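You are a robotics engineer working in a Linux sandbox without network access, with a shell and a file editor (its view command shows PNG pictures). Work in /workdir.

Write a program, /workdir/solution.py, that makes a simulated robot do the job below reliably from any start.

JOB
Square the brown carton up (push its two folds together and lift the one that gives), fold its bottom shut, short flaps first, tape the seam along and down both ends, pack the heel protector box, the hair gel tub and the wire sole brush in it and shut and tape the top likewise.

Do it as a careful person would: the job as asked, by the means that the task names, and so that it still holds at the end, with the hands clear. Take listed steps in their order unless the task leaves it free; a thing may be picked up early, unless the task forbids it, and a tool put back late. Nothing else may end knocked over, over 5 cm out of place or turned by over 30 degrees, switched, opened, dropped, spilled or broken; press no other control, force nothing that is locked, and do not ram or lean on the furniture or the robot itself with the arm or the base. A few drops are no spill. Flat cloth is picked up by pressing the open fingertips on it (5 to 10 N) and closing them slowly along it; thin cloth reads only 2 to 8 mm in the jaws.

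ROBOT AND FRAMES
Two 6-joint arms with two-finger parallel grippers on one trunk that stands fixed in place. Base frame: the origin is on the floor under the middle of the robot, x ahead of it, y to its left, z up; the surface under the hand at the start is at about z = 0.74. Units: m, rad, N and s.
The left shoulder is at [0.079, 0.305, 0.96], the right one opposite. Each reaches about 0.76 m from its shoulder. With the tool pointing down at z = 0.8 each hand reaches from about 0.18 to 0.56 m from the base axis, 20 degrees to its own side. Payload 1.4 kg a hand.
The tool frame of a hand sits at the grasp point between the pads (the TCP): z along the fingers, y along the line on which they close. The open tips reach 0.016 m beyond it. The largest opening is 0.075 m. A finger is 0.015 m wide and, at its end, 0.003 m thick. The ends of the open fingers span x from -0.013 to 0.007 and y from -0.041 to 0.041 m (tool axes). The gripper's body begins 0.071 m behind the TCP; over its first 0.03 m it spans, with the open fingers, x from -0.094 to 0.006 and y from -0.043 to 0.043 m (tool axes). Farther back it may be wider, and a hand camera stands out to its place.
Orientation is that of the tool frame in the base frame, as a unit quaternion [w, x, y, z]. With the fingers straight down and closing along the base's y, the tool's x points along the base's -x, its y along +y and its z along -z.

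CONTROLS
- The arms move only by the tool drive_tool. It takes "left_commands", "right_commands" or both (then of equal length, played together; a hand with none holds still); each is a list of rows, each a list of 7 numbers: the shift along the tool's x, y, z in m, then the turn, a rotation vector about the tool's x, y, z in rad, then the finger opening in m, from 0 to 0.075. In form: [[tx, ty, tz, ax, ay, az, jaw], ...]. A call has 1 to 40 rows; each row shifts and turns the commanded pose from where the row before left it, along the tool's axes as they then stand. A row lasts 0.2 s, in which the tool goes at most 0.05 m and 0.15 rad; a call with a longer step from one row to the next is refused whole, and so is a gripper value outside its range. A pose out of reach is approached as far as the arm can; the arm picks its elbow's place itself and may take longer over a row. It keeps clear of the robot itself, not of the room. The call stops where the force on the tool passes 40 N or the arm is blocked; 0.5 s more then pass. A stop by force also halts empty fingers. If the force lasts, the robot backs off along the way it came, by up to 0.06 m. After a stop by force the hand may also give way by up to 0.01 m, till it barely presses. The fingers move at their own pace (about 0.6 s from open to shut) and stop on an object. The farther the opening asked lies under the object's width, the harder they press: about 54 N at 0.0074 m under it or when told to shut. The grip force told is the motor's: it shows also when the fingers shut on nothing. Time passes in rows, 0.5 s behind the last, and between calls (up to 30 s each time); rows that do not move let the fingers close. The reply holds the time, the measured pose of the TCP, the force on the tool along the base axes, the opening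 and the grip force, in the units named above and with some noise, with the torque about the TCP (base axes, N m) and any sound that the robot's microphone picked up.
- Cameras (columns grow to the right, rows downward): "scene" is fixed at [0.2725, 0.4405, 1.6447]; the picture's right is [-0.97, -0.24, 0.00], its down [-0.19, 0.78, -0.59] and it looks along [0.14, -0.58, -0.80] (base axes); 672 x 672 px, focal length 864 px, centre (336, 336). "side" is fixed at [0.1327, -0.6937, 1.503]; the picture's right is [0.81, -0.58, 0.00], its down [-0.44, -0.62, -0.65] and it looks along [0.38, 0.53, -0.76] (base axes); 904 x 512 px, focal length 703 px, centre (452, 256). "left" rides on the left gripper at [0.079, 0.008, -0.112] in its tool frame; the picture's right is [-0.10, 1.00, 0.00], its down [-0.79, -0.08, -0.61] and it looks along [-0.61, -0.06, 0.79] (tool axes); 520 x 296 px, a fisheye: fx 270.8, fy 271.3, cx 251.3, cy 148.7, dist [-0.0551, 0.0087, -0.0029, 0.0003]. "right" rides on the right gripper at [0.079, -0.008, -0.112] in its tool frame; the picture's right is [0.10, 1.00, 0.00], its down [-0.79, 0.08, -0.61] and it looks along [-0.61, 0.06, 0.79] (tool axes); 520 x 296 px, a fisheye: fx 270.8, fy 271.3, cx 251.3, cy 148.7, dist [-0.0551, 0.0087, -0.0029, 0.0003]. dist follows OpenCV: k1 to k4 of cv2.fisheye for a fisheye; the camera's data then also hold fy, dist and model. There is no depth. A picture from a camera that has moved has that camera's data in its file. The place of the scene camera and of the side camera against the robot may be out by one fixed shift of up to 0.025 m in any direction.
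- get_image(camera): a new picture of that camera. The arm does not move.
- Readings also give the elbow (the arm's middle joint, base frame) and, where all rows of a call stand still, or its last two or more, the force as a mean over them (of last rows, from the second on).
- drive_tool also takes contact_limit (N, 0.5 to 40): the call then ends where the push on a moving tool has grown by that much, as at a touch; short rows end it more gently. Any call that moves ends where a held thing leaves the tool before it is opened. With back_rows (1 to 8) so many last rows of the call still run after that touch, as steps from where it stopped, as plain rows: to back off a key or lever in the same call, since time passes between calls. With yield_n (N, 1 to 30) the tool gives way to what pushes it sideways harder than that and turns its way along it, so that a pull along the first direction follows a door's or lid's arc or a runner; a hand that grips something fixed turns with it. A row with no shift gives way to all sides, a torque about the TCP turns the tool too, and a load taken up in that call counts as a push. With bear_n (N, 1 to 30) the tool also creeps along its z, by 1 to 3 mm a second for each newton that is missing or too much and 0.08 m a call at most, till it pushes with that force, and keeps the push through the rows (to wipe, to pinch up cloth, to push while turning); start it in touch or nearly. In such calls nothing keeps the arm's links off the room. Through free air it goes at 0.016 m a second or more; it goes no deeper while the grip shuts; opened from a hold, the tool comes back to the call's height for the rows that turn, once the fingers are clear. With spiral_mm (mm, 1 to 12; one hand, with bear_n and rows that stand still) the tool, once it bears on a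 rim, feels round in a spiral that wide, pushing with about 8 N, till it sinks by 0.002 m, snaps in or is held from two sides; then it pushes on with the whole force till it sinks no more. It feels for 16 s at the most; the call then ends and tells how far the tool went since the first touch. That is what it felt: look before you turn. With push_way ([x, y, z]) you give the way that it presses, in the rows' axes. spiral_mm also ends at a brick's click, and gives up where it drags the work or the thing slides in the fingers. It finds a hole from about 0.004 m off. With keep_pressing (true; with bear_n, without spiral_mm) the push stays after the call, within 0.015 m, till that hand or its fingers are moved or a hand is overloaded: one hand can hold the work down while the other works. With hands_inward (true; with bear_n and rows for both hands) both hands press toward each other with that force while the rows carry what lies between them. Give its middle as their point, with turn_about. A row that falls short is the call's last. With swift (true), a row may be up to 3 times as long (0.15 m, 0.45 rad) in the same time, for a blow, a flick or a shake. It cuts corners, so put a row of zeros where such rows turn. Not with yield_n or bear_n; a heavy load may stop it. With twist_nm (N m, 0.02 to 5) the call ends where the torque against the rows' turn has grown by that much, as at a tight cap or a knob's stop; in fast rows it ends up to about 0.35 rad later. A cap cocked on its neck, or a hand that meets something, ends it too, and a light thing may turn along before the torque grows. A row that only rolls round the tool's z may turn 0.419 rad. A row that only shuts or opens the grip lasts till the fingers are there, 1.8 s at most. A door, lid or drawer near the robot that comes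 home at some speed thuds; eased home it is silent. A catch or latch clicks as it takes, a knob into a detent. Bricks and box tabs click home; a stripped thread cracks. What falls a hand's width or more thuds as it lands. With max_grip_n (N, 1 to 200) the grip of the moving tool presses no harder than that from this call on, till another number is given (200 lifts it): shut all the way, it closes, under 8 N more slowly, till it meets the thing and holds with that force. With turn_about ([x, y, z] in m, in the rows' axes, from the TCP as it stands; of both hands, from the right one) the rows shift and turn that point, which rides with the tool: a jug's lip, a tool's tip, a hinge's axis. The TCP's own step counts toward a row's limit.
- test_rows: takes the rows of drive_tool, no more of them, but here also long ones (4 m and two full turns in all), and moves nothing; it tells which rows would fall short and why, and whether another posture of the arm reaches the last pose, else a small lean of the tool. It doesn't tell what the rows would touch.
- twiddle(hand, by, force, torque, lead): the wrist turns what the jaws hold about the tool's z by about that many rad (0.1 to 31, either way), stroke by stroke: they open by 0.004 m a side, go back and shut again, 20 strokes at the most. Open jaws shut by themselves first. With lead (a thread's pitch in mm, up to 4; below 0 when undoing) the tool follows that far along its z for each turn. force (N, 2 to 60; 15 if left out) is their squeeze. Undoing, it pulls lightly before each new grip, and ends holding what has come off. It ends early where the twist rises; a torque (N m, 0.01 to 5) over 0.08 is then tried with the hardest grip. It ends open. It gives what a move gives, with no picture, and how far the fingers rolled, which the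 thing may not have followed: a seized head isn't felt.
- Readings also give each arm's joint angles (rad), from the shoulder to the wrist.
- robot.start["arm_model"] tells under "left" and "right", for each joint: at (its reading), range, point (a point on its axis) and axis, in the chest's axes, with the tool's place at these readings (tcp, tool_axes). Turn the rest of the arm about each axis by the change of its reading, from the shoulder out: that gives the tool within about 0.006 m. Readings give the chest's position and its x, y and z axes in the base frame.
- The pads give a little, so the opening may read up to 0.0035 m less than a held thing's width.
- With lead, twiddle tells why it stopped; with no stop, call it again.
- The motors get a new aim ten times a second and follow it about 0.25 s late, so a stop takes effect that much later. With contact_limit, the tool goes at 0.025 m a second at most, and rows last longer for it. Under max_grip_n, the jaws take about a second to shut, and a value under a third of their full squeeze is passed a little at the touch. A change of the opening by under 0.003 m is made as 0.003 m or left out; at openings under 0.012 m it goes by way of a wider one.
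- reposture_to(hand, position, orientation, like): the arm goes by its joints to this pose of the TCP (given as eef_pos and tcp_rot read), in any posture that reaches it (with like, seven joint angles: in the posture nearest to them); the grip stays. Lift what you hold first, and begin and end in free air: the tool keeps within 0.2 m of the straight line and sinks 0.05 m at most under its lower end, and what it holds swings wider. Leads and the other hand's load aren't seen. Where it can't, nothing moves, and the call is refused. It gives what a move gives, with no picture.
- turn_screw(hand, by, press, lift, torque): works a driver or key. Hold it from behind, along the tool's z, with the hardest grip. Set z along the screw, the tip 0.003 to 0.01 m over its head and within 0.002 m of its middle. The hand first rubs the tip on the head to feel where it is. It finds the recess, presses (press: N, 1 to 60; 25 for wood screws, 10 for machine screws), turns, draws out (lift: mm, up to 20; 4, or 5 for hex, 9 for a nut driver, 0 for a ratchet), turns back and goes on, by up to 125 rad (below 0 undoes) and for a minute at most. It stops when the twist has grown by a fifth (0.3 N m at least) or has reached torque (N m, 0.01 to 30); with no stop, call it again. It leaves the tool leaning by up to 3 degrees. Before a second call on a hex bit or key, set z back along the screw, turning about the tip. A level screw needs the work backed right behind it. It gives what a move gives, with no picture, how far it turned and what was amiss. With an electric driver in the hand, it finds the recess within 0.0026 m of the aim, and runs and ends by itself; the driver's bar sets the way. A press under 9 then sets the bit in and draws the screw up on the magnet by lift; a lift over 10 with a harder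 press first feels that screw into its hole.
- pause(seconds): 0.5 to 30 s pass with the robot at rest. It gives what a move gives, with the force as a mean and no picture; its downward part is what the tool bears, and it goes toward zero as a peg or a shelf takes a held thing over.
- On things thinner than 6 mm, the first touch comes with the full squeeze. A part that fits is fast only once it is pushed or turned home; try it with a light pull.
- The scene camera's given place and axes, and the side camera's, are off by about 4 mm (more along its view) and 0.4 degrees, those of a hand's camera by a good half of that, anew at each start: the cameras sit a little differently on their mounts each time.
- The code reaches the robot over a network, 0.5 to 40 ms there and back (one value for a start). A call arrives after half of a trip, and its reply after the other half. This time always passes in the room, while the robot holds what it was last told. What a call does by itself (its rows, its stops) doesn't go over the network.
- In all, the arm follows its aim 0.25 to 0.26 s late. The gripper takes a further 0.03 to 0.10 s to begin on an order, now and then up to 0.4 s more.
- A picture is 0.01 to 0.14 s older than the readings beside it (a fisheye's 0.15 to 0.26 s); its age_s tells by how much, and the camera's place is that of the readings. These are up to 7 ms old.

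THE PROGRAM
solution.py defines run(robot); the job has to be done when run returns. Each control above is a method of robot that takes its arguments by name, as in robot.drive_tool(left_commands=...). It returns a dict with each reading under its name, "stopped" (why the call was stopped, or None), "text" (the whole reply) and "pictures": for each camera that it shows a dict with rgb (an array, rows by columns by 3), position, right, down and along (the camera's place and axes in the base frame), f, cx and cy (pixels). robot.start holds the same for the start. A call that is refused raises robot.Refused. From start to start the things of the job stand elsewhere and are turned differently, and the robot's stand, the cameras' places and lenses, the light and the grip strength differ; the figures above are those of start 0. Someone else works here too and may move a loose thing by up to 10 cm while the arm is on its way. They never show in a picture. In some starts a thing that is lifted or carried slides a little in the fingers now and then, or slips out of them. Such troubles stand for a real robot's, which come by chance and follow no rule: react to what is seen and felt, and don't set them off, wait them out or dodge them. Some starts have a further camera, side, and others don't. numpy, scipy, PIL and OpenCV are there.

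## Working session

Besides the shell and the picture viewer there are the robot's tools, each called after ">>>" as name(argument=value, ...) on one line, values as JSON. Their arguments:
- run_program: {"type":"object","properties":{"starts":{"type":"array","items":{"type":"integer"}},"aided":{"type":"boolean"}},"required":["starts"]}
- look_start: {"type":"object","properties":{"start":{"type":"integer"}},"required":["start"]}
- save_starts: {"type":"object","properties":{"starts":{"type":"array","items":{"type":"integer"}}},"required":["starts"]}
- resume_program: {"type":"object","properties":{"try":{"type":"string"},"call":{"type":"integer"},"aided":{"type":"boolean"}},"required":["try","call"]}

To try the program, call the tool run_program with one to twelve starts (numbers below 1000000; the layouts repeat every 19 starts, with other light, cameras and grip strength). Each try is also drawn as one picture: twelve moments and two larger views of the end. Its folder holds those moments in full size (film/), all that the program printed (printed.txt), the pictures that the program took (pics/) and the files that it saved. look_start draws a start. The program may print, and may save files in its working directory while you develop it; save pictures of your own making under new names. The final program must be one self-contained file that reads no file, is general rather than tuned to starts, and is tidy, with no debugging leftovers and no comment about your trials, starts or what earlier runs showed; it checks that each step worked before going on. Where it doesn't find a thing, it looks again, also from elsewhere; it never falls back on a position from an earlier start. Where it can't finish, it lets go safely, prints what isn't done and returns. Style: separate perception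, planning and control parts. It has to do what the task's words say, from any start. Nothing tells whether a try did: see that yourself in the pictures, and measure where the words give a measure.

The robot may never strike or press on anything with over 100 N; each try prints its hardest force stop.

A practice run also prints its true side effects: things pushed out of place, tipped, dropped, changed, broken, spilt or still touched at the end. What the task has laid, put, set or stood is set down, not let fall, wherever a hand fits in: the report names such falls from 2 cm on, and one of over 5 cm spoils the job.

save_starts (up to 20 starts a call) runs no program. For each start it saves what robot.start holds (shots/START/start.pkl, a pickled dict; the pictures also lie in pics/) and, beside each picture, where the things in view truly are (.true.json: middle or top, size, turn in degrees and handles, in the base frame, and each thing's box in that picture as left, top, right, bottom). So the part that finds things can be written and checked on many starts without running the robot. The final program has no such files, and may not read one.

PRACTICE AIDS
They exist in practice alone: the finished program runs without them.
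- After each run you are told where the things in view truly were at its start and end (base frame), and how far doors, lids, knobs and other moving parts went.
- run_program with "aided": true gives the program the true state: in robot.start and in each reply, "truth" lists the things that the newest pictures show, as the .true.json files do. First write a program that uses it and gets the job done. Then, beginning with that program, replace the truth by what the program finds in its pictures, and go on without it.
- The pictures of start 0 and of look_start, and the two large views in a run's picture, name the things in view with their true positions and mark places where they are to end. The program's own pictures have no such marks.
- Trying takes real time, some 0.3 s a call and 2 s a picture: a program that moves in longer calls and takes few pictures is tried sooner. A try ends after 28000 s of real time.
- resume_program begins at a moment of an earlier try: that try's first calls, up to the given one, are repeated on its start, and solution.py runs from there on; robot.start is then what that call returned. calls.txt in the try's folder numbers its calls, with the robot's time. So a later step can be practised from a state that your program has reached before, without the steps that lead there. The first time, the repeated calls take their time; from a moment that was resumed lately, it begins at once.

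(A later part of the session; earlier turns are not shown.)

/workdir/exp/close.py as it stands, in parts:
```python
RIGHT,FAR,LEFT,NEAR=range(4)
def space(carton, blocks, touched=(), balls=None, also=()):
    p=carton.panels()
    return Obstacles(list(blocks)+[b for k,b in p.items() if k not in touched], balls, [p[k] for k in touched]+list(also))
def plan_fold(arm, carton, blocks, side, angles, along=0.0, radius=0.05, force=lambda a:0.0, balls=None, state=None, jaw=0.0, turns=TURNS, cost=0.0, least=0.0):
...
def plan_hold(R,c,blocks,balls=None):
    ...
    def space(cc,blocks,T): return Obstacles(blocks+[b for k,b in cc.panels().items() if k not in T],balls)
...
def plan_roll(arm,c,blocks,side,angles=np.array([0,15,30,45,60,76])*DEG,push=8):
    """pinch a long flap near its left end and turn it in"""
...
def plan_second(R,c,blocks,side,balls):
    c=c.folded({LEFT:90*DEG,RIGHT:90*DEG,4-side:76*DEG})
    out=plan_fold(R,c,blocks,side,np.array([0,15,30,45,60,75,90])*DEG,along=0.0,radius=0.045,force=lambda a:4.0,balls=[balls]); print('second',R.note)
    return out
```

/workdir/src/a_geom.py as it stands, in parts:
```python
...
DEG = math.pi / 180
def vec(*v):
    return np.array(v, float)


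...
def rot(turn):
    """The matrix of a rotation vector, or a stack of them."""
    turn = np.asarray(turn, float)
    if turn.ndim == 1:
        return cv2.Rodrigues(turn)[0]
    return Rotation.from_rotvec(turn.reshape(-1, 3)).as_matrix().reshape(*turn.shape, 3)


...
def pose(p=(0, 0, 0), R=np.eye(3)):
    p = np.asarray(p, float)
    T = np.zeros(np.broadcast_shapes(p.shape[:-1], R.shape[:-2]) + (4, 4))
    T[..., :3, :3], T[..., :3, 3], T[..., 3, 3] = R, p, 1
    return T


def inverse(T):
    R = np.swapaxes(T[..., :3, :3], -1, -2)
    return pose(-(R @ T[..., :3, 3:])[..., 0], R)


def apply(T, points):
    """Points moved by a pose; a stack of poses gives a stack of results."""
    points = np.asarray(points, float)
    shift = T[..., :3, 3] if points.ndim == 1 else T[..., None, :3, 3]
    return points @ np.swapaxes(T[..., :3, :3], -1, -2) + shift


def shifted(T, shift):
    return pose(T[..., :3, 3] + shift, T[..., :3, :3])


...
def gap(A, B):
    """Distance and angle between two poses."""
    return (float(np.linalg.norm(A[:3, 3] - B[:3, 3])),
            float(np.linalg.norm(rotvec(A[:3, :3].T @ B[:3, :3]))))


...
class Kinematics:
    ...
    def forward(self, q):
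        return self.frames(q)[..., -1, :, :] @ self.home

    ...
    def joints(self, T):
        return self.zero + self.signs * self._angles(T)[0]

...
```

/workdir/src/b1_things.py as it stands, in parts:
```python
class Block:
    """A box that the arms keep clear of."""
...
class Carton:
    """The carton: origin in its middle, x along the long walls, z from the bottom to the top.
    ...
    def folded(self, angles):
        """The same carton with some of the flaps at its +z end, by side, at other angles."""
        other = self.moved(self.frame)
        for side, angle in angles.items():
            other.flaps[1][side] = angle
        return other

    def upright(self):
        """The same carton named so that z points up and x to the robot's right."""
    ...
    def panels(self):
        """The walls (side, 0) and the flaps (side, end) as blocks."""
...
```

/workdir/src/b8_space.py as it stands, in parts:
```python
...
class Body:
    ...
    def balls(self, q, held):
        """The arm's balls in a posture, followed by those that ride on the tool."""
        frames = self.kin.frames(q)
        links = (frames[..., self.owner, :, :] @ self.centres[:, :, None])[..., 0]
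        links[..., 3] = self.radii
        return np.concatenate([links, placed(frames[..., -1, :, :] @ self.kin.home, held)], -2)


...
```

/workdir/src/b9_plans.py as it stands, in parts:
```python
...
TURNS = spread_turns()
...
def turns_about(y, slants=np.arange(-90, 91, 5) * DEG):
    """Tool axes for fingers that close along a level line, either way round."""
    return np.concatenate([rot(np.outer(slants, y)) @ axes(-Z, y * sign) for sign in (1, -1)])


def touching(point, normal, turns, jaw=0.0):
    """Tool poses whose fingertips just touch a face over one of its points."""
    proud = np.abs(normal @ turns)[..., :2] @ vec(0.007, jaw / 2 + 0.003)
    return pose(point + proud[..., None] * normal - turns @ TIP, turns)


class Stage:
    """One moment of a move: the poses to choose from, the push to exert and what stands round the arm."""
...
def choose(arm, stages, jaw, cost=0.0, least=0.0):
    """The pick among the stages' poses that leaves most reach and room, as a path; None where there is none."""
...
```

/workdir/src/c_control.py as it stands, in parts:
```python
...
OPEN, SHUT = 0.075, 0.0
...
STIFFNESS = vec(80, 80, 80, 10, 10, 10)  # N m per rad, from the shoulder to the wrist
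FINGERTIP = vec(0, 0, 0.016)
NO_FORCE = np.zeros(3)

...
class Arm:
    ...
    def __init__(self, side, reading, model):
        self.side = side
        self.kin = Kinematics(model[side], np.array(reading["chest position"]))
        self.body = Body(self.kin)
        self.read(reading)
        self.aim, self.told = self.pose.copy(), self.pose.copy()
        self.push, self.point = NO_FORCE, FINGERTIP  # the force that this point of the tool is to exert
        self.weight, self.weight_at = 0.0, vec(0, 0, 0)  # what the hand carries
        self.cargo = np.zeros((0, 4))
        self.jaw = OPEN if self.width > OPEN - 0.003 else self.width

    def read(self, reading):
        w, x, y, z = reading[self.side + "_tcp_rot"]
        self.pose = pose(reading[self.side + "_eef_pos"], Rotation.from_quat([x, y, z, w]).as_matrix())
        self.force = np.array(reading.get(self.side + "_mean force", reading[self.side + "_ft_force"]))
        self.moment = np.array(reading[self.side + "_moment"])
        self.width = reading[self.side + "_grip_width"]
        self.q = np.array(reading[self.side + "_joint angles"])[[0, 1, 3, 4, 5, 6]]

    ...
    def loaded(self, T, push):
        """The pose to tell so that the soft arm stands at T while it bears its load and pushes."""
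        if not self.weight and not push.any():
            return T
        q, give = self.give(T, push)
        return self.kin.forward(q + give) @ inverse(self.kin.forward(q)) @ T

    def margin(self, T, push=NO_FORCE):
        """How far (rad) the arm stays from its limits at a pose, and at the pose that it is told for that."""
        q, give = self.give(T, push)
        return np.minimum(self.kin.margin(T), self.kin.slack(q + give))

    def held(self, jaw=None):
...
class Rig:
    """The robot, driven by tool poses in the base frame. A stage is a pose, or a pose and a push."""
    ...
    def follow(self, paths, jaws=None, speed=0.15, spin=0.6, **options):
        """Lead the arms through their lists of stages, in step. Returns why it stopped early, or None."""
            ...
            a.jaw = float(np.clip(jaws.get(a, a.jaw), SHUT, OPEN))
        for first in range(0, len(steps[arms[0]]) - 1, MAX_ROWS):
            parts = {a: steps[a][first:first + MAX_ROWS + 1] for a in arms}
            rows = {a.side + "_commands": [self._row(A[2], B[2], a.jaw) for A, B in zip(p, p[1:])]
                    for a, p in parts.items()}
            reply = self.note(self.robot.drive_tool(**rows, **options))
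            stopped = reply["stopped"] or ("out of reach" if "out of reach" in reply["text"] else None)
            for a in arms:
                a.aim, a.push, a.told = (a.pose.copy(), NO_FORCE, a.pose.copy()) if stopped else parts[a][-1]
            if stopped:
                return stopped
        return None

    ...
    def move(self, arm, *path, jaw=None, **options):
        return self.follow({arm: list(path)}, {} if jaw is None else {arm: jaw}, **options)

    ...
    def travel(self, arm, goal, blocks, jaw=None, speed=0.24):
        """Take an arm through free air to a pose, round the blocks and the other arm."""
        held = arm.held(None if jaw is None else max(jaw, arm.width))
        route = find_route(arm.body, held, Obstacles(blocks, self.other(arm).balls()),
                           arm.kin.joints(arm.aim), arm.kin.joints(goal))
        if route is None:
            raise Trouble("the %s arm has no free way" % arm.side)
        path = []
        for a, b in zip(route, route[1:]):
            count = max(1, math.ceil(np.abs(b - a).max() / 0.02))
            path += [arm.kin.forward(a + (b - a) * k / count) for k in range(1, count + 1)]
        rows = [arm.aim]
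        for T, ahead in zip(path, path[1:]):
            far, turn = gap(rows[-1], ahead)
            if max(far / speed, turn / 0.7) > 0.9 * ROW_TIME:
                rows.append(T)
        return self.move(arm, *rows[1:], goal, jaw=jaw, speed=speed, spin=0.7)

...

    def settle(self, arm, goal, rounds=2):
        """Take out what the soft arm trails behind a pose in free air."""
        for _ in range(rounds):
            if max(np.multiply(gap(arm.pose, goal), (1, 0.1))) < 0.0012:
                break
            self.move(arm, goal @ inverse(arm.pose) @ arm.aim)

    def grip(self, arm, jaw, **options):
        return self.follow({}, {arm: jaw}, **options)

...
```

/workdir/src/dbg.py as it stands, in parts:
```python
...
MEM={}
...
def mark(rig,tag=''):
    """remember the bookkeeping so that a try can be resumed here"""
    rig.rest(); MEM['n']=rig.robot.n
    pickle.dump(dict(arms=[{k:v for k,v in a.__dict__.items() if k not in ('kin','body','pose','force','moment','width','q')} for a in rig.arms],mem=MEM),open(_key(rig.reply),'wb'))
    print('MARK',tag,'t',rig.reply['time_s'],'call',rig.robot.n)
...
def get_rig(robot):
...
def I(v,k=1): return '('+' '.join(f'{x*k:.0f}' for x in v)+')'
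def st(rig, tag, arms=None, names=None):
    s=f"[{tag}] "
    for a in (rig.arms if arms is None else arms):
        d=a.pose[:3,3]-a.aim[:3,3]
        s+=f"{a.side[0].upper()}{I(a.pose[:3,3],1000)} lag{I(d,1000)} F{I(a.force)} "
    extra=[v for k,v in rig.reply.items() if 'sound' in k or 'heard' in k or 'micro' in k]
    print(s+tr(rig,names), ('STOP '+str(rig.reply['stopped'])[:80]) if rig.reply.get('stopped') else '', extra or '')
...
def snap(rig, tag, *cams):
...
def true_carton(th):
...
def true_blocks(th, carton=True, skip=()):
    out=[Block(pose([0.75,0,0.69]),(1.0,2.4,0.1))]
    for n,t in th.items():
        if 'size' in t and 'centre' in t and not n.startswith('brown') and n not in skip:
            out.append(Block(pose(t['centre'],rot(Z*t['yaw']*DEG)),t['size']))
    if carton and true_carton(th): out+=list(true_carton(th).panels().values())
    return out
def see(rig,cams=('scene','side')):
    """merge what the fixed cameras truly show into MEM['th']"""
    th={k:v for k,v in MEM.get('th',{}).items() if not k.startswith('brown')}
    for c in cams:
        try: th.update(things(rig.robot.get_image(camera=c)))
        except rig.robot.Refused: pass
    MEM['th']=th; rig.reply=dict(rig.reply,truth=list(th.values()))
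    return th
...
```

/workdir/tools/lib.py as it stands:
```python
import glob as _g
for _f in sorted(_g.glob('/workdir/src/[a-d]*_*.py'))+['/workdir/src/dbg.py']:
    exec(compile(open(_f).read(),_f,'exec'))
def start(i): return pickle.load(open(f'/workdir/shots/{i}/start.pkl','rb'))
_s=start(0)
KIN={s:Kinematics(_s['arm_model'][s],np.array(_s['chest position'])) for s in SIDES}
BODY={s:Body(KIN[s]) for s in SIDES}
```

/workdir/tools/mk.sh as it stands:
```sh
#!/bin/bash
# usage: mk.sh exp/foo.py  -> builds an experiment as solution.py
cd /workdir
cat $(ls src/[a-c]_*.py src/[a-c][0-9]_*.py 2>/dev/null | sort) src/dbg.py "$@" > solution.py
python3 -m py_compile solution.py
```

>>> resume_program(try="026_start15", call=142, aided=true)

```text
start 15: the program crashed; ended at 187 s after 17 calls; force stops 0; side effects: carton front bottom is still touched; carton left bottom is still touched; picture: runs/029_start15/film.png
truly, at the start (base frame, m): brown carton middle [0.442, -0.12, 0.742], turned -86.0 degrees; heel protector box middle [0.568, 0.175, 0.764], turned 72.0 degrees; brown carton inside top [0.4, -0.123, 0.808], turned -86.0 degrees; hair gel tub middle [0.475, 0.141, 0.766], turned 69.0 degrees; wire sole brush middle [0.416, 0.207, 0.761], turned 66.0 degrees; brown carton left bottom flap middle [0.362, -0.09, 0.748], turned to 0.0 degrees (shut 90.0, open 0.0); brown carton front bottom flap middle [0.361, -0.125, 0.742], turned to 0.0 degrees (shut 90.0, open 0.0); brown carton left wall middle [0.44, -0.085, 0.748], turned to 2.0 degrees (shut 90.0, open 0.0); goods board middle [0.492, 0.177, 0.744], turned 69.0 degrees; brown carton back bottom flap middle [0.369, -0.255, 0.75], turned to 0.0 degrees (shut 90.0, open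 0.0); brown carton right bottom flap middle [0.375, -0.29, 0.744], turned to -0.0 degrees (shut 90.0, open 0.0); brown carton back wall middle [0.45, -0.25, 0.75], turned to 178.0 degrees (shut 90.0, open 0.0); brown carton left top flap middle [0.517, -0.08, 0.748], turned to 0.0 degrees (shut 90.0, open 0.0); brown carton front top flap middle [0.523, -0.115, 0.742], turned to 0.0 degrees (shut 90.0, open 0.0); brown carton right wall middle [0.452, -0.285, 0.744], turned to 2.0 degrees (shut 90.0, open 0.0); brown carton back top flap middle [0.531, -0.245, 0.75], turned to 0.0 degrees (shut 90.0, open 0.0)
truly, at the end (base frame, m): brown carton middle [0.427, -0.123, 0.857], turned -65.0 degrees; heel protector box middle [0.568, 0.175, 0.764], turned 72.0 degrees; brown carton inside top [0.488, -0.094, 0.898], turned -65.0 degrees; hair gel tub middle [0.479, 0.206, 0.774], turned 96.0 degrees; wire sole brush middle [0.416, 0.207, 0.761], turned 66.0 degrees; brown carton left bottom flap middle [0.46, -0.031, 0.901], turned to 88.8 degrees (shut 90.0, open 0.0); brown carton left wall middle [0.444, -0.001, 0.856], turned to 90.4 degrees (shut 90.0, open 0.0); brown carton front bottom flap middle [0.458, -0.108, 0.911], turned to 79.5 degrees (shut 90.0, open 0.0); brown carton back bottom flap middle [0.55, -0.064, 0.935], turned to -1.3 degrees (shut 90.0, open 0.0); brown carton right bottom flap middle [0.517, -0.156, 0.9], turned to 89.0 degrees (shut 90.0, open 0.0); brown carton back wall middle [0.548, -0.065, 0.854], turned to 89.6 degrees (shut 90.0, open 0.0); brown carton left top flap middle [0.442, -0.002, 0.779], turned to -0.3 degrees (shut 90.0, open 0.0); brown carton right wall middle [0.53, -0.186, 0.855], turned to 90.4 degrees (shut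 90.0, open 0.0); brown carton front top flap middle [0.426, -0.123, 0.776], turned to 0.9 degrees (shut 90.0, open 0.0); brown carton back top flap middle [0.545, -0.066, 0.773], turned to 0.6 degrees (shut 90.0, open 0.0); brown carton right top flap middle [0.528, -0.187, 0.778], turned to 0.0 degrees (shut 90.0, open 0.0)
truly, parts that move: brown carton left bottom flap turns from 90 (shut) to 0 (open) degrees: 0 at the start, 0 to 98.3 on the way, 88.8 at the end; brown carton front bottom flap turns from 90 (shut) to 0 (open) degrees: 0 at the start, -1.4 to 79.5 on the way, 79.5 at the end; brown carton left wall turns from 90 (shut) to 0 (open) degrees: 2 at the start, 2 to 90.4 on the way, 90.4 at the end; brown carton back bottom flap turns from 90 (shut) to 0 (open) degrees: 0 at the start, -1.4 to 0 on the way, -1.3 at the end; brown carton right bottom flap turns from 90 (shut) to 0 (open) degrees: -0 at the start, -0 to 97.3 on the way, 89 at the end; brown carton back wall turns from 90 (shut) to 0 (open) degrees: 178 at the start, 89.6 to 178 on the way, 89.6 at the end; brown carton left top flap turns from 90 (shut) to 0 (open) degrees: 0 at the start, -0.3 to 0 on the way, -0.3 at the end; brown carton front top flap turns from 90 (shut) to 0 (open) degrees: 0 at the start, 0 to 0.9 on the way, 0.9 at the end
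resume at [169.5      0.36     0.1993   1.0315   0.513   -0.1732   0.9694] nearest 0.0002828427124745879
roll 3 (0.29, 0.0223, 0.0369) [pinch] L(390 -48 950) lag(-2 1 1) F(1 1 9) box(481 -94 854) yaw-64 up(0 0 -100)|W 88 88|b 82 79 8 -1|t -0 0 1 1  
hold (0.25, 0.0058, 0.0058) [hold] R(485 -92 910) lag(-2 1 1) F(6 2 2) box(482 -94 854) yaw-64 up(0 0 -100)|W 88 88|b 97 97 7 -1|t -0 0 1 1  
[roll] L(421 -35 931) lag(-3 1 -5) F(-1 1 2) box(484 -95 855) yaw-65 up(-0 1 -100)|W 90 90|b 98 97 51 -1|t -0 0 1 1  
[roll] L(431 -29 909) lag(-5 2 -6) F(-2 2 6) box(487 -94 856) yaw-65 up(-2 -1 -100)|W 90 90|b 89 89 80 -1|t -0 0 1 1  
second (0.25, 0.0058, 0.0058)
Traceback (most recent call last):
  File "solution.py", line 870, in run
    far=plan_second(R,c,B,FAR,L.balls()); print(I(far[0][0][:3,2],100),I(far[0][0][:3,0],100))
                                                  ~~~^^^
TypeError: 'NoneType' object is not subscriptable
```

```bash
cd /workdir && cat >> exp/close.py <<'E'
def plan_near_again(L,c,blocks,balls,jaw=0.045):
    """push the near flap shut with the fingers that will then straddle the seam"""
    c=c.folded({LEFT:90*DEG,RIGHT:90*DEG,FAR:90*DEG}); f=c.frame[:3,1]; u=c.frame[:3,0]
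    turns=np.concatenate([turns_about(rot(Z*a*DEG)@f) for a in range(-40,41,10)])
    cost=1-np.abs(turns[:,:,1]@f)+2*np.abs(turns[:,:,2]@u-0.65)
    out=plan_fold(L,c,blocks,NEAR,np.array([20,35,50,65,80,90])*DEG,along=-0.05,radius=0.047,force=lambda a:3*a,balls=[balls],turns=turns,cost=cost); print('again',L.note)
    return out
E
cat > exp/h1.py <<'E'
def run(robot):
    rig=get_rig(robot); L,R=rig.arms
    th=see(rig); c=true_carton(th).upright(); B=true_blocks(th,False); A=lambda c: B+list(c.panels().values())
    p=plan_roll(L,c,B,NEAR)
    rig.travel(L,p[0][0],A(c),jaw=0.03)
    rig.move(L,p[1][0],speed=0.06); rig.grip(L,SHUT); L.point=vec(0,0,0)
    rig.move(R,shifted(R.aim,vec(0,-0.03,0.05)))
    d=vec(-0.055,-0.02,0); p=[(shifted(T,d),f) for T,f in p]
    rig.move(L,shifted(L.aim,Z*0.008),shifted(p[1][0],Z*0.008),p[1],speed=0.06); st(rig,'pinch',[L])
    c=true_carton(see(rig)).upright()
    hold=plan_hold(R,c,B,L.balls(p[4][0],0))
    rig.travel(R,hold[0][0],A(c),jaw=OPEN); rig.settle(R,hold[0][0]); d=R.aim[:3,3]-hold[0][0][:3,3]
    rig.move(R,(shifted(hold[1][0],d),hold[1][1]),speed=0.04); st(rig,'hold',[R])
    rig.move(L,*p[2:5],speed=0.04,spin=0.4)
    rig.move(R,shifted(hold[0][0],Z*0.01),speed=0.1)
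    rig.move(L,*p[5:7],speed=0.04,spin=0.4); st(rig,f'roll',[L])
    c=true_carton(see(rig)).upright()
    far=plan_second(R,c,B,FAR,L.balls()); print(I(far[0][0][:3,2],100),I(far[0][0][:3,0],100))
    rig.travel(R,far[0][0],A(c),jaw=SHUT)
    for k in (3,5,7):
        rig.move(R,*far[k-2:k+1],speed=0.05); st(rig,f'far{k}',[R])
    MEM['p']=p; MEM['far']=far
    mark(rig)
    for F in (8,14):
        rig.move(R,(far[-1][0],-Z*F),speed=0.03); st(rig,f'F{F}',[R])
    rig.move(R,(far[-1][0],-Z*8),speed=0.03)
    rig.grip(L,0.02); L.point=FINGERTIP; rig.move(L,p[-1],speed=0.06); st(rig,'letgo',[L])
    c=true_carton(see(rig)).upright()
    n=plan_near_again(L,c,B,R.balls(R.pose))
    rig.travel(L,n[0][0],A(c.folded({NEAR:28*DEG})),jaw=SHUT); st(rig,'there',[L])
    rig.move(L,*n[1:],speed=0.05); st(rig,'shut')
    f=c.frame[:3,1]; T=shifted(n[-1][0],f*0.018)
    rig.move(L,(T,-Z*5),jaw=0.045,speed=0.02); rig.move(L,(T,-Z*12)); st(rig,'straddle')
    rig.move(R,shifted(R.aim,Z*0.08)); see(rig); st(rig,'alone',[L])
    mark(rig); snap(rig,'shut','scene','left')
E
tools/mk.sh exp/close.py exp/h1.py
```

```text
(no output)
```

>>> resume_program(try="026_start15", call=142, aided=true)

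```text
start 15: the program ran to its end; ended at 220 s after 39 calls; force stops 0; side effects: carton left bottom is still touched; carton front bottom is still touched; picture: runs/030_start15/film.png
truly, at the start (base frame, m): brown carton middle [0.442, -0.12, 0.742], turned -86.0 degrees; heel protector box middle [0.568, 0.175, 0.764], turned 72.0 degrees; brown carton inside top [0.4, -0.123, 0.808], turned -86.0 degrees; hair gel tub middle [0.475, 0.141, 0.766], turned 69.0 degrees; wire sole brush middle [0.416, 0.207, 0.761], turned 66.0 degrees; brown carton left bottom flap middle [0.362, -0.09, 0.748], turned to 0.0 degrees (shut 90.0, open 0.0); brown carton front bottom flap middle [0.361, -0.125, 0.742], turned to 0.0 degrees (shut 90.0, open 0.0); brown carton left wall middle [0.44, -0.085, 0.748], turned to 2.0 degrees (shut 90.0, open 0.0); goods board middle [0.492, 0.177, 0.744], turned 69.0 degrees; brown carton back bottom flap middle [0.369, -0.255, 0.75], turned to 0.0 degrees (shut 90.0, open 0.0); brown carton right bottom flap middle [0.375, -0.29, 0.744], turned to -0.0 degrees (shut 90.0, open 0.0); brown carton back wall middle [0.45, -0.25, 0.75], turned to 178.0 degrees (shut 90.0, open 0.0); brown carton left top flap middle [0.517, -0.08, 0.748], turned to 0.0 degrees (shut 90.0, open 0.0); brown carton front top flap middle [0.523, -0.115, 0.742], turned to 0.0 degrees (shut 90.0, open 0.0); brown carton right wall middle [0.452, -0.285, 0.744], turned to 2.0 degrees (shut 90.0, open 0.0); brown carton back top flap middle [0.531, -0.245, 0.75], turned to 0.0 degrees (shut 90.0, open 0.0)
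truly, at the end (base frame, m): brown carton middle [0.328, -0.124, 0.854], turned -79.0 degrees; heel protector box middle [0.568, 0.175, 0.764], turned 72.0 degrees; brown carton inside top [0.394, -0.112, 0.896], turned -79.0 degrees; hair gel tub middle [0.479, 0.206, 0.774], turned 96.0 degrees; wire sole brush middle [0.416, 0.207, 0.761], turned 66.0 degrees; brown carton left bottom flap middle [0.38, -0.047, 0.894], turned to 97.1 degrees (shut 90.0, open 0.0); brown carton left wall middle [0.375, -0.015, 0.854], turned to 87.3 degrees (shut 90.0, open 0.0); brown carton back bottom flap middle [0.447, -0.108, 0.932], turned to 24.7 degrees (shut 90.0, open 0.0); brown carton front bottom flap middle [0.361, -0.118, 0.902], turned to 90.4 degrees (shut 90.0, open 0.0); brown carton back wall middle [0.46, -0.105, 0.854], turned to 92.7 degrees (shut 90.0, open 0.0); brown carton right bottom flap middle [0.409, -0.182, 0.898], turned to 90.1 degrees (shut 90.0, open 0.0); brown carton left top flap middle [0.375, -0.015, 0.776], turned to -0.3 degrees (shut 90.0, open 0.0); brown carton front top flap middle [0.331, -0.124, 0.773], turned to 4.9 degrees (shut 90.0, open 0.0); brown carton back top flap middle [0.46, -0.105, 0.773], turned to 0.6 degrees (shut 90.0, open 0.0); brown carton right wall middle [0.414, -0.215, 0.854], turned to 87.3 degrees (shut 90.0, open 0.0); brown carton right top flap middle [0.413, -0.215, 0.776], turned to 0.0 degrees (shut 90.0, open 0.0)
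truly, parts that move: brown carton left bottom flap turns from 90 (shut) to 0 (open) degrees: 0 at the start, 0 to 97.1 on the way, 97.1 at the end; brown carton front bottom flap turns from 90 (shut) to 0 (open) degrees: 0 at the start, -1.4 to 90.4 on the way, 90.4 at the end; brown carton left wall turns from 90 (shut) to 0 (open) degrees: 2 at the start, 2 to 90.1 on the way, 87.3 at the end; brown carton back bottom flap turns from 90 (shut) to 0 (open) degrees: 0 at the start, -1.4 to 46.8 on the way, 24.7 at the end; brown carton right bottom flap turns from 90 (shut) to 0 (open) degrees: -0 at the start, -0 to 92.7 on the way, 90.1 at the end; brown carton back wall turns from 90 (shut) to 0 (open) degrees: 178 at the start, 89.9 to 178 on the way, 92.7 at the end; brown carton left top flap turns from 90 (shut) to 0 (open) degrees: 0 at the start, -0.3 to 0 on the way, -0.3 at the end; brown carton front top flap turns from 90 (shut) to 0 (open) degrees: 0 at the start, 0 to 4.9 on the way, 4.9 at the end
resume at [169.5      0.36     0.1993   1.0315   0.513   -0.1732   0.9694] nearest 0.0002828427124745879
roll 3 (0.29, 0.0223, 0.0369) [pinch] L(336 -68 949) lag(-2 2 0) F(-0 2 8) box(427 -114 854) yaw-64 up(0 0 -100)|W 88 88|b 82 79 7 -1|t -0 0 1 0  
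hold (0.43, 0.0066, 0.0066) [hold] R(429 -112 917) lag(-2 1 5) F(4 1 4) box(427 -114 854) yaw-64 up(0 0 -100)|W 88 88|b 90 91 7 -1|t -0 0 1 0  
[roll] L(375 -48 910) lag(-6 2 -5) F(-5 2 8) box(433 -113 856) yaw-65 up(-3 -0 -100)|W 90 90|b 89 89 80 -1|t -0 0 1 1  
second (0.27, 0.0068, 0.009)
(13 28 -95) (-27 93 24)
[far3] R(481 -90 962) lag(4 4 -0) F(7 2 4) box(423 -117 854) yaw-67 up(-0 0 -100)|W 90 90|b 89 89 80 14|t -0 0 1 -2  
[far5] R(469 -96 956) lag(10 6 8) F(5 3 6) box(423 -117 854) yaw-67 up(-0 0 -100)|W 90 90|b 89 89 80 27|t -0 0 1 -2  
[far7] R(464 -99 940) lag(14 7 15) F(3 2 7) box(423 -117 854) yaw-67 up(-0 0 -100)|W 90 90|b 89 89 80 43|t -0 0 1 -2  
MARK  t 199.8 call 88
[F8] R(465 -100 936) lag(15 6 10) F(-0 1 6) box(423 -117 854) yaw-67 up(-0 -0 -100)|W 90 90|b 89 89 80 45|t -0 0 1 -2  
[F14] R(468 -100 930) lag(18 6 4) F(3 2 13) box(423 -117 854) yaw-67 up(-0 -0 -100)|W 90 90|b 89 89 80 47|t -0 0 1 -2  
[letgo] L(367 3 921) lag(-0 0 4) F(2 -1 1) box(407 -108 854) yaw-76 up(-0 -0 -100)|W 87 87|b 89 88 46 41|t -0 0 2 -1  
again (0.93, 0.0136, 0.0146)
[there] L(309 -66 965) lag(-1 0 3) F(-0 2 -1) box(406 -109 854) yaw-75 up(-0 -0 -100)|W 87 87|b 89 88 46 41|t -0 0 2 -2  
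[shut] L(362 -57 927) lag(-2 -4 8) F(-0 -2 6) R(461 -102 928) lag(11 4 3) F(2 2 6) box(406 -109 854) yaw-76 up(0 0 -100)|W 87 87|b 89 89 83 41|t -0 0 2 -2  
[straddle] L(376 -46 916) lag(-6 2 -3) F(1 -2 11) R(459 -104 927) lag(9 2 1) F(3 2 6) box(401 -110 854) yaw-76 up(-0 -0 -100)|W 87 87|b 96 90 90 40|t -0 0 3 -2  
[alone] L(376 -47 915) lag(-6 1 -3) F(-2 -0 11) box(394 -115 854) yaw-79 up(0 0 -100)|W 87 87|b 97 90 90 25|t -0 0 5 1  
MARK  t 220.2 call 103
```

```bash
cd /workdir
python3 - <<'E'
s=open('src/c_control.py').read()
s=s.replace('''FINGERTIP = vec(0, 0, 0.016)
''','''LEVERS = vec(0.5, 0.5, 0.35, 0.25, 0.19, 0.06)  # about how far the fingertips are from each joint's axis
FINGERTIP = vec(0, 0, 0.016)
''')
s=s.replace('''        self.cargo = np.zeros((0, 4))
''','''        self.cargo = np.zeros((0, 4))
        self.trim = np.zeros(6)  # what is added to the joints against friction and unforeseen loads
''')
s=s.replace('''        if not self.weight and not push.any():
            return T
        q, give = self.give(T, push)
        return self.kin.forward(q + give) @ inverse(self.kin.forward(q)) @ T
''','''        q, give = self.give(T, push)
        return self.kin.forward(q + give + self.trim) @ inverse(self.kin.forward(q)) @ T

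    def retrim(self, most):
        """Make up for what the arm trails behind its aim, with about so many newtons at most."""
        limit = most * LEVERS / STIFFNESS
        self.trim = np.clip(self.trim + 0.8 * (self.kin.joints(self.aim) - self.kin.joints(self.pose)), -limit, limit)
''')
a=s.index('    def settle(self'); b=s.index('    def grip(self')
s=s[:a]+'''    def creep(self, paths, most=10.0, speed=0.06, **options):
        """Lead the arms through their stages one at a time, so that they keep to the way against resistance."""
        for i in range(max(len(p) for p in paths.values())):
            stopped = self.follow({a: [p[min(i, len(p) - 1)]] for a, p in paths.items()}, speed=speed, **options)
            if stopped:
                return stopped
            for a in paths:
                a.retrim(most)
        return None

    def settle(self, arm, rounds=2):
        """Take out what the soft arm trails behind its aim in free air."""
        for _ in range(rounds):
            if max(np.multiply(gap(arm.pose, arm.aim), (1, 0.1))) < 0.002:
                break
            arm.retrim(8.0)
            self.move(arm, arm.aim)

'''+s[b:]
s=s.replace('''        held = arm.held(None if jaw is None''','''        arm.trim = np.zeros(6)
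        held = arm.held(None if jaw is None''')
s=s.replace("a.aim, a.push, a.told = (a.pose.copy(), NO_FORCE, a.pose.copy()) if stopped else parts[a][-1]","a.aim, a.push, a.told = (a.pose.copy(), NO_FORCE, a.pose.copy()) if stopped else parts[a][-1]\n                a.trim = a.trim * (not stopped)")
open('src/c_control.py','w').write(s)
s=open('exp/close.py').read()
s=s.replace("np.array([0,15,30,45,60,75,90])*DEG,along=0.0,radius=0.045,force=lambda a:4.0,balls=[balls])","np.array([0,12,24,36,48,60,75,90])*DEG,along=0.01,radius=0.052,force=lambda a:min(7,3+12*a),balls=[balls],cost=1.0+TURNS[:,:,0]@c.frame[:3,1])")
s+='''def plan_clamp(L,c,blocks,x=-0.05,push=16):
    """close both long flaps with one hand"""
    u,f=c.frame[:3,0],c.frame[:3,1]; turns=turns_about(f); stages=[]
    for a,h,p in ((48,0.03,0),(48,0,4),(60,0,10),(75,0,13),(90,0,push)):
        cc=c.folded({LEFT:90*DEG,RIGHT:90*DEG,NEAR:a*DEG,FAR:a*DEG})
        top=apply(c.frame,[x,0,Carton.HINGE[1]+Carton.CARD+0.047*math.cos(a*DEG)+h])
        stages.append(Stage(touching(top,Z,turns,0.05),space(cc,blocks,[(k,1) for k in range(4)]),-Z*p))
    out=choose(L,stages,0.06,2*np.abs(turns[:,:,2]@u-0.65)); print('clamp',L.note)
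    return out
'''
open('exp/close.py','w').write(s)
E
cat > exp/h1.py <<'E'
def run(robot):
    rig=get_rig(robot); L,R=rig.arms; p=MEM['p']
    th=see(rig); c=true_carton(th).upright(); B=true_blocks(th,False); A=lambda c: B+list(c.panels().values())
    rig.move(R,shifted(R.pose,c.frame[:3,1]*0.03+Z*0.05)); c=true_carton(see(rig)).upright()
    far=plan_second(R,c.folded({FAR:0}),B,FAR,L.balls()); print(I(far[0][0][:3,2],100),I(far[0][0][:3,0],100))
    rig.travel(R,far[1][0],A(c),jaw=SHUT)
    for k in (2,4,6,8):
        rig.creep({R:far[k:k+2] if k<8 else [far[8]]*2}); st(rig,f'far{k}',[R])
    R.trim*=0; rig.move(R,*[T for T,_ in far[7:3:-1]],shifted(far[4][0],Z*0.05),speed=0.08)
    rig.move(L,p[5][0],p[4][0],speed=0.05); rig.grip(L,0.02); L.point=FINGERTIP; rig.move(L,p[4][0]@pose(-Z*0.055),speed=0.06)
    rig.move(R,shifted(R.aim,vec(-0.03,-0.15,0.03)))
    c=true_carton(see(rig)).upright(); st(rig,'letgo',[])
    n=plan_clamp(L,c,B)
    rig.travel(L,n[0][0],A(c),jaw=0.062); rig.settle(L)
    for s,j in zip(n[1:],(0.06,0.048,0.038,0.034)):
        rig.move(L,s,jaw=j,speed=0.04); st(rig,'clamp',[L])
    mark(rig); snap(rig,'shut','scene','left')
E
cat > tmp/t.py <<'E'
exec(open('/workdir/tools/lib.py').read()); exec(open('/workdir/exp/close.py').read())
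class Rb: start=start(15)
rig=Rig(Rb); L,R=rig.arms
TAB=[Block(pose([0.75,0,0.69]),(1.0,2.4,0.1))]
for z in (0.8545,0.792):
  for x,y,yaw in ((.423,-.117,-67),(.42,-.2,-90),(.42,-.2,-65),(.38,-.2,-75),(.42,-.1,-80)):
    c=Carton(pose([x,y,z],rot(Z*yaw*DEG))).folded({0:1.4,2:1.4})
    if z<0.8: c.flaps[-1][:]=90*DEG
    p=plan_roll(L,c,TAB,NEAR); f=plan_second(R,c,TAB,FAR,L.balls(p[-2][0],0)); print(I(f[1][0][:3,2],100),I(f[1][0][:3,0],100),end=' '); plan_clamp(L,c,TAB)
E
python3 tmp/t.py; tools/mk.sh exp/close.py exp/h1.py; grep pause runs/030_start15/calls.txt | tail -2
```

```text
roll 3 (0.15, 0.0156, 0.0156) second (0.11, 0.0035, 0.0035)
(4 59 -81) (-70 -56 -45) clamp (0.87, 0.0301, 0.0302)
roll 3 (0.35, 0.023, 0.0376) second (0.33, 0.0049, 0.0065)
(21 55 -81) (-97 6 -21) clamp (0.49, 0.0301, 0.0302)
roll 3 (0.12, 0.023, 0.023) second (0.27, 0.0041, 0.0061)
(31 0 -95) (-82 -50 -27) clamp (0.71, 0.0301, 0.0302)
roll 3 (0.24, 0.0156, 0.023) second (0.3, 0.0043, 0.0069)
(17 42 -89) (-94 -20 -28) clamp (0.79, 0.0301, 0.0302)
roll 3 (0.21, 0.023, 0.0304) second (0.26, 0.0056, 0.0056)
(4 71 -71) (-96 -17 -23) clamp (0.75, 0.0301, 0.0302)
roll 3 (0.07, 0.0081, 0.0081) second (0.31, 0.005, 0.0057)
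(13 28 -95) (-85 -46 -25) clamp (1.11, 0.0301, 0.0302)
roll 3 (0.31, 0.023, 0.0304) second (0.33, 0.0065, 0.0081)
(13 28 -95) (-99 2 -13) clamp (0.6, 0.0301, 0.0302)
roll 3 (0.12, 0.0081, 0.0081) second (0.36, 0.0061, 0.0065)
(37 -46 -81) (-92 -32 -24) clamp (0.95, 0.0301, 0.0302)
roll 3 (0.18, 0.0081, 0.0081) second (0.3, 0.0069, 0.0084)
(8 14 -99) (-96 -25 -11) clamp (1.03, 0.0301, 0.0302)
roll 3 (0.21, 0.0156, 0.0156) second (0.4, 0.0062, 0.0064)
(4 59 -81) (-96 -20 -19) clamp (0.98, 0.0301, 0.0302)
164 199.8 s pause
179 220.2 s pause
```

>>> resume_program(try="030_start15", call=164, aided=true)

```text
start 15: the program ran to its end; ended at 232 s after 30 calls; force stops 0; side effects: carton left bottom is still touched; carton front bottom is still touched; picture: runs/031_start15/film.png
truly, at the start (base frame, m): brown carton middle [0.442, -0.12, 0.742], turned -86.0 degrees; heel protector box middle [0.568, 0.175, 0.764], turned 72.0 degrees; brown carton inside top [0.4, -0.123, 0.808], turned -86.0 degrees; hair gel tub middle [0.475, 0.141, 0.766], turned 69.0 degrees; wire sole brush middle [0.416, 0.207, 0.761], turned 66.0 degrees; brown carton left bottom flap middle [0.362, -0.09, 0.748], turned to 0.0 degrees (shut 90.0, open 0.0); brown carton front bottom flap middle [0.361, -0.125, 0.742], turned to 0.0 degrees (shut 90.0, open 0.0); brown carton left wall middle [0.44, -0.085, 0.748], turned to 2.0 degrees (shut 90.0, open 0.0); goods board middle [0.492, 0.177, 0.744], turned 69.0 degrees; brown carton back bottom flap middle [0.369, -0.255, 0.75], turned to 0.0 degrees (shut 90.0, open 0.0); brown carton right bottom flap middle [0.375, -0.29, 0.744], turned to -0.0 degrees (shut 90.0, open 0.0); brown carton back wall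 middle [0.45, -0.25, 0.75], turned to 178.0 degrees (shut 90.0, open 0.0); brown carton left top flap middle [0.517, -0.08, 0.748], turned to 0.0 degrees (shut 90.0, open 0.0); brown carton front top flap middle [0.523, -0.115, 0.742], turned to 0.0 degrees (shut 90.0, open 0.0); brown carton right wall middle [0.452, -0.285, 0.744], turned to 2.0 degrees (shut 90.0, open 0.0); brown carton back top flap middle [0.531, -0.245, 0.75], turned to 0.0 degrees (shut 90.0, open 0.0)
truly, at the end (base frame, m): brown carton middle [0.384, -0.136, 0.854], turned -66.0 degrees; heel protector box middle [0.568, 0.175, 0.764], turned 72.0 degrees; brown carton inside top [0.445, -0.109, 0.896], turned -66.0 degrees; hair gel tub middle [0.479, 0.206, 0.774], turned 96.0 degrees; wire sole brush middle [0.416, 0.207, 0.761], turned 66.0 degrees; brown carton left bottom flap middle [0.417, -0.048, 0.895], turned to 95.4 degrees (shut 90.0, open 0.0); brown carton front bottom flap middle [0.401, -0.129, 0.929], turned to 35.4 degrees (shut 90.0, open 0.0); brown carton left wall middle [0.404, -0.017, 0.854], turned to 88.7 degrees (shut 90.0, open 0.0); brown carton back bottom flap middle [0.492, -0.091, 0.931], turned to 29.5 degrees (shut 90.0, open 0.0); brown carton left top flap middle [0.404, -0.017, 0.777], turned to -0.3 degrees (shut 90.0, open 0.0); brown carton back wall middle [0.507, -0.084, 0.854], turned to 91.3 degrees (shut 90.0, open 0.0); brown carton right bottom flap middle [0.474, -0.173, 0.901], turned to 85.6 degrees (shut 90.0, open 0.0); brown carton front top flap middle [0.383, -0.137, 0.773], turned to -1.1 degrees (shut 90.0, open 0.0); brown carton right wall middle [0.487, -0.203, 0.854], turned to 88.7 degrees (shut 90.0, open 0.0); brown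 carton back top flap middle [0.506, -0.085, 0.773], turned to 1.4 degrees (shut 90.0, open 0.0); brown carton right top flap middle [0.487, -0.203, 0.777], turned to 0.0 degrees (shut 90.0, open 0.0)
truly, parts that move: brown carton left bottom flap turns from 90 (shut) to 0 (open) degrees: 0 at the start, 0 to 95.4 on the way, 95.4 at the end; brown carton front bottom flap turns from 90 (shut) to 0 (open) degrees: 0 at the start, -1.4 to 79.8 on the way, 35.4 at the end; brown carton left wall turns from 90 (shut) to 0 (open) degrees: 2 at the start, 2 to 90 on the way, 88.7 at the end; brown carton back bottom flap turns from 90 (shut) to 0 (open) degrees: 0 at the start, -1.4 to 60 on the way, 29.5 at the end; brown carton right bottom flap turns from 90 (shut) to 0 (open) degrees: -0 at the start, -0 to 92.7 on the way, 85.6 at the end; brown carton back wall turns from 90 (shut) to 0 (open) degrees: 178 at the start, 90 to 178 on the way, 91.3 at the end; brown carton left top flap turns from 90 (shut) to 0 (open) degrees: 0 at the start, -0.3 to 0 on the way, -0.3 at the end; brown carton front top flap turns from 90 (shut) to 0 (open) degrees: 0 at the start, -2.3 to 1 on the way, -1.1 at the end
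resume at [199.8      0.3673  -0.0505   0.9071   0.4635  -0.0989   0.9405] nearest 0.0001999999999999849
second (0.15, 0.0023, 0.0026)
(31 0 -95) (-92 26 -30)
[far2] R(464 -107 962) lag(-8 -3 -6) F(5 3 4) box(424 -117 854) yaw-67 up(-1 -0 -100)|W 90 90|b 89 89 80 34|t -0 0 1 -2  
[far4] R(460 -108 960) lag(7 3 1) F(8 3 4) box(424 -117 854) yaw-67 up(-0 0 -100)|W 90 90|b 89 89 80 37|t -0 0 1 -2  
[far6] R(447 -113 945) lag(9 5 7) F(4 2 5) box(424 -117 854) yaw-67 up(0 -0 -100)|W 90 90|b 89 89 80 60|t -0 0 1 -2  
[far8] R(454 -110 937) lag(19 9 14) F(6 3 12) box(423 -117 854) yaw-67 up(-0 -0 -100)|W 90 90|b 89 89 80 60|t -0 0 1 -2  
[letgo] box(426 -120 854) yaw-63 up(0 0 -100)|W 88 88|b 88 86 46 30|t -0 0 1 1  
clamp (0.9, 0.0301, 0.0302)
[clamp] L(390 -58 942) lag(-7 6 -10) F(-0 0 3) box(429 -118 854) yaw-64 up(0 0 -100)|W 88 88|b 88 86 52 30|t -0 0 1 2  
[clamp] L(376 -56 923) lag(-21 8 -21) F(0 -1 9) box(438 -112 854) yaw-67 up(0 0 -100)|W 88 88|b 88 86 52 30|t -0 0 -0 2  
[clamp] L(373 -58 921) lag(-24 7 -11) F(1 -1 15) box(441 -111 854) yaw-67 up(0 0 -100)|W 88 88|b 89 86 42 30|t -0 0 -2 2  
   TEXT stopped in row 2 (left hand): the held thing left the tool; the commanded pose is now the measured one
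[clamp] L(371 -64 921) lag(0 0 0) F(-5 4 -2) box(445 -110 854) yaw-66 up(-0 -0 -100)|W 89 89|b 95 86 35 30|t -0 0 -1 1 STOP stopped in row 2 (left hand): the held thing left the tool; the commanded pose i 
MARK  t 231.9 call 116
```

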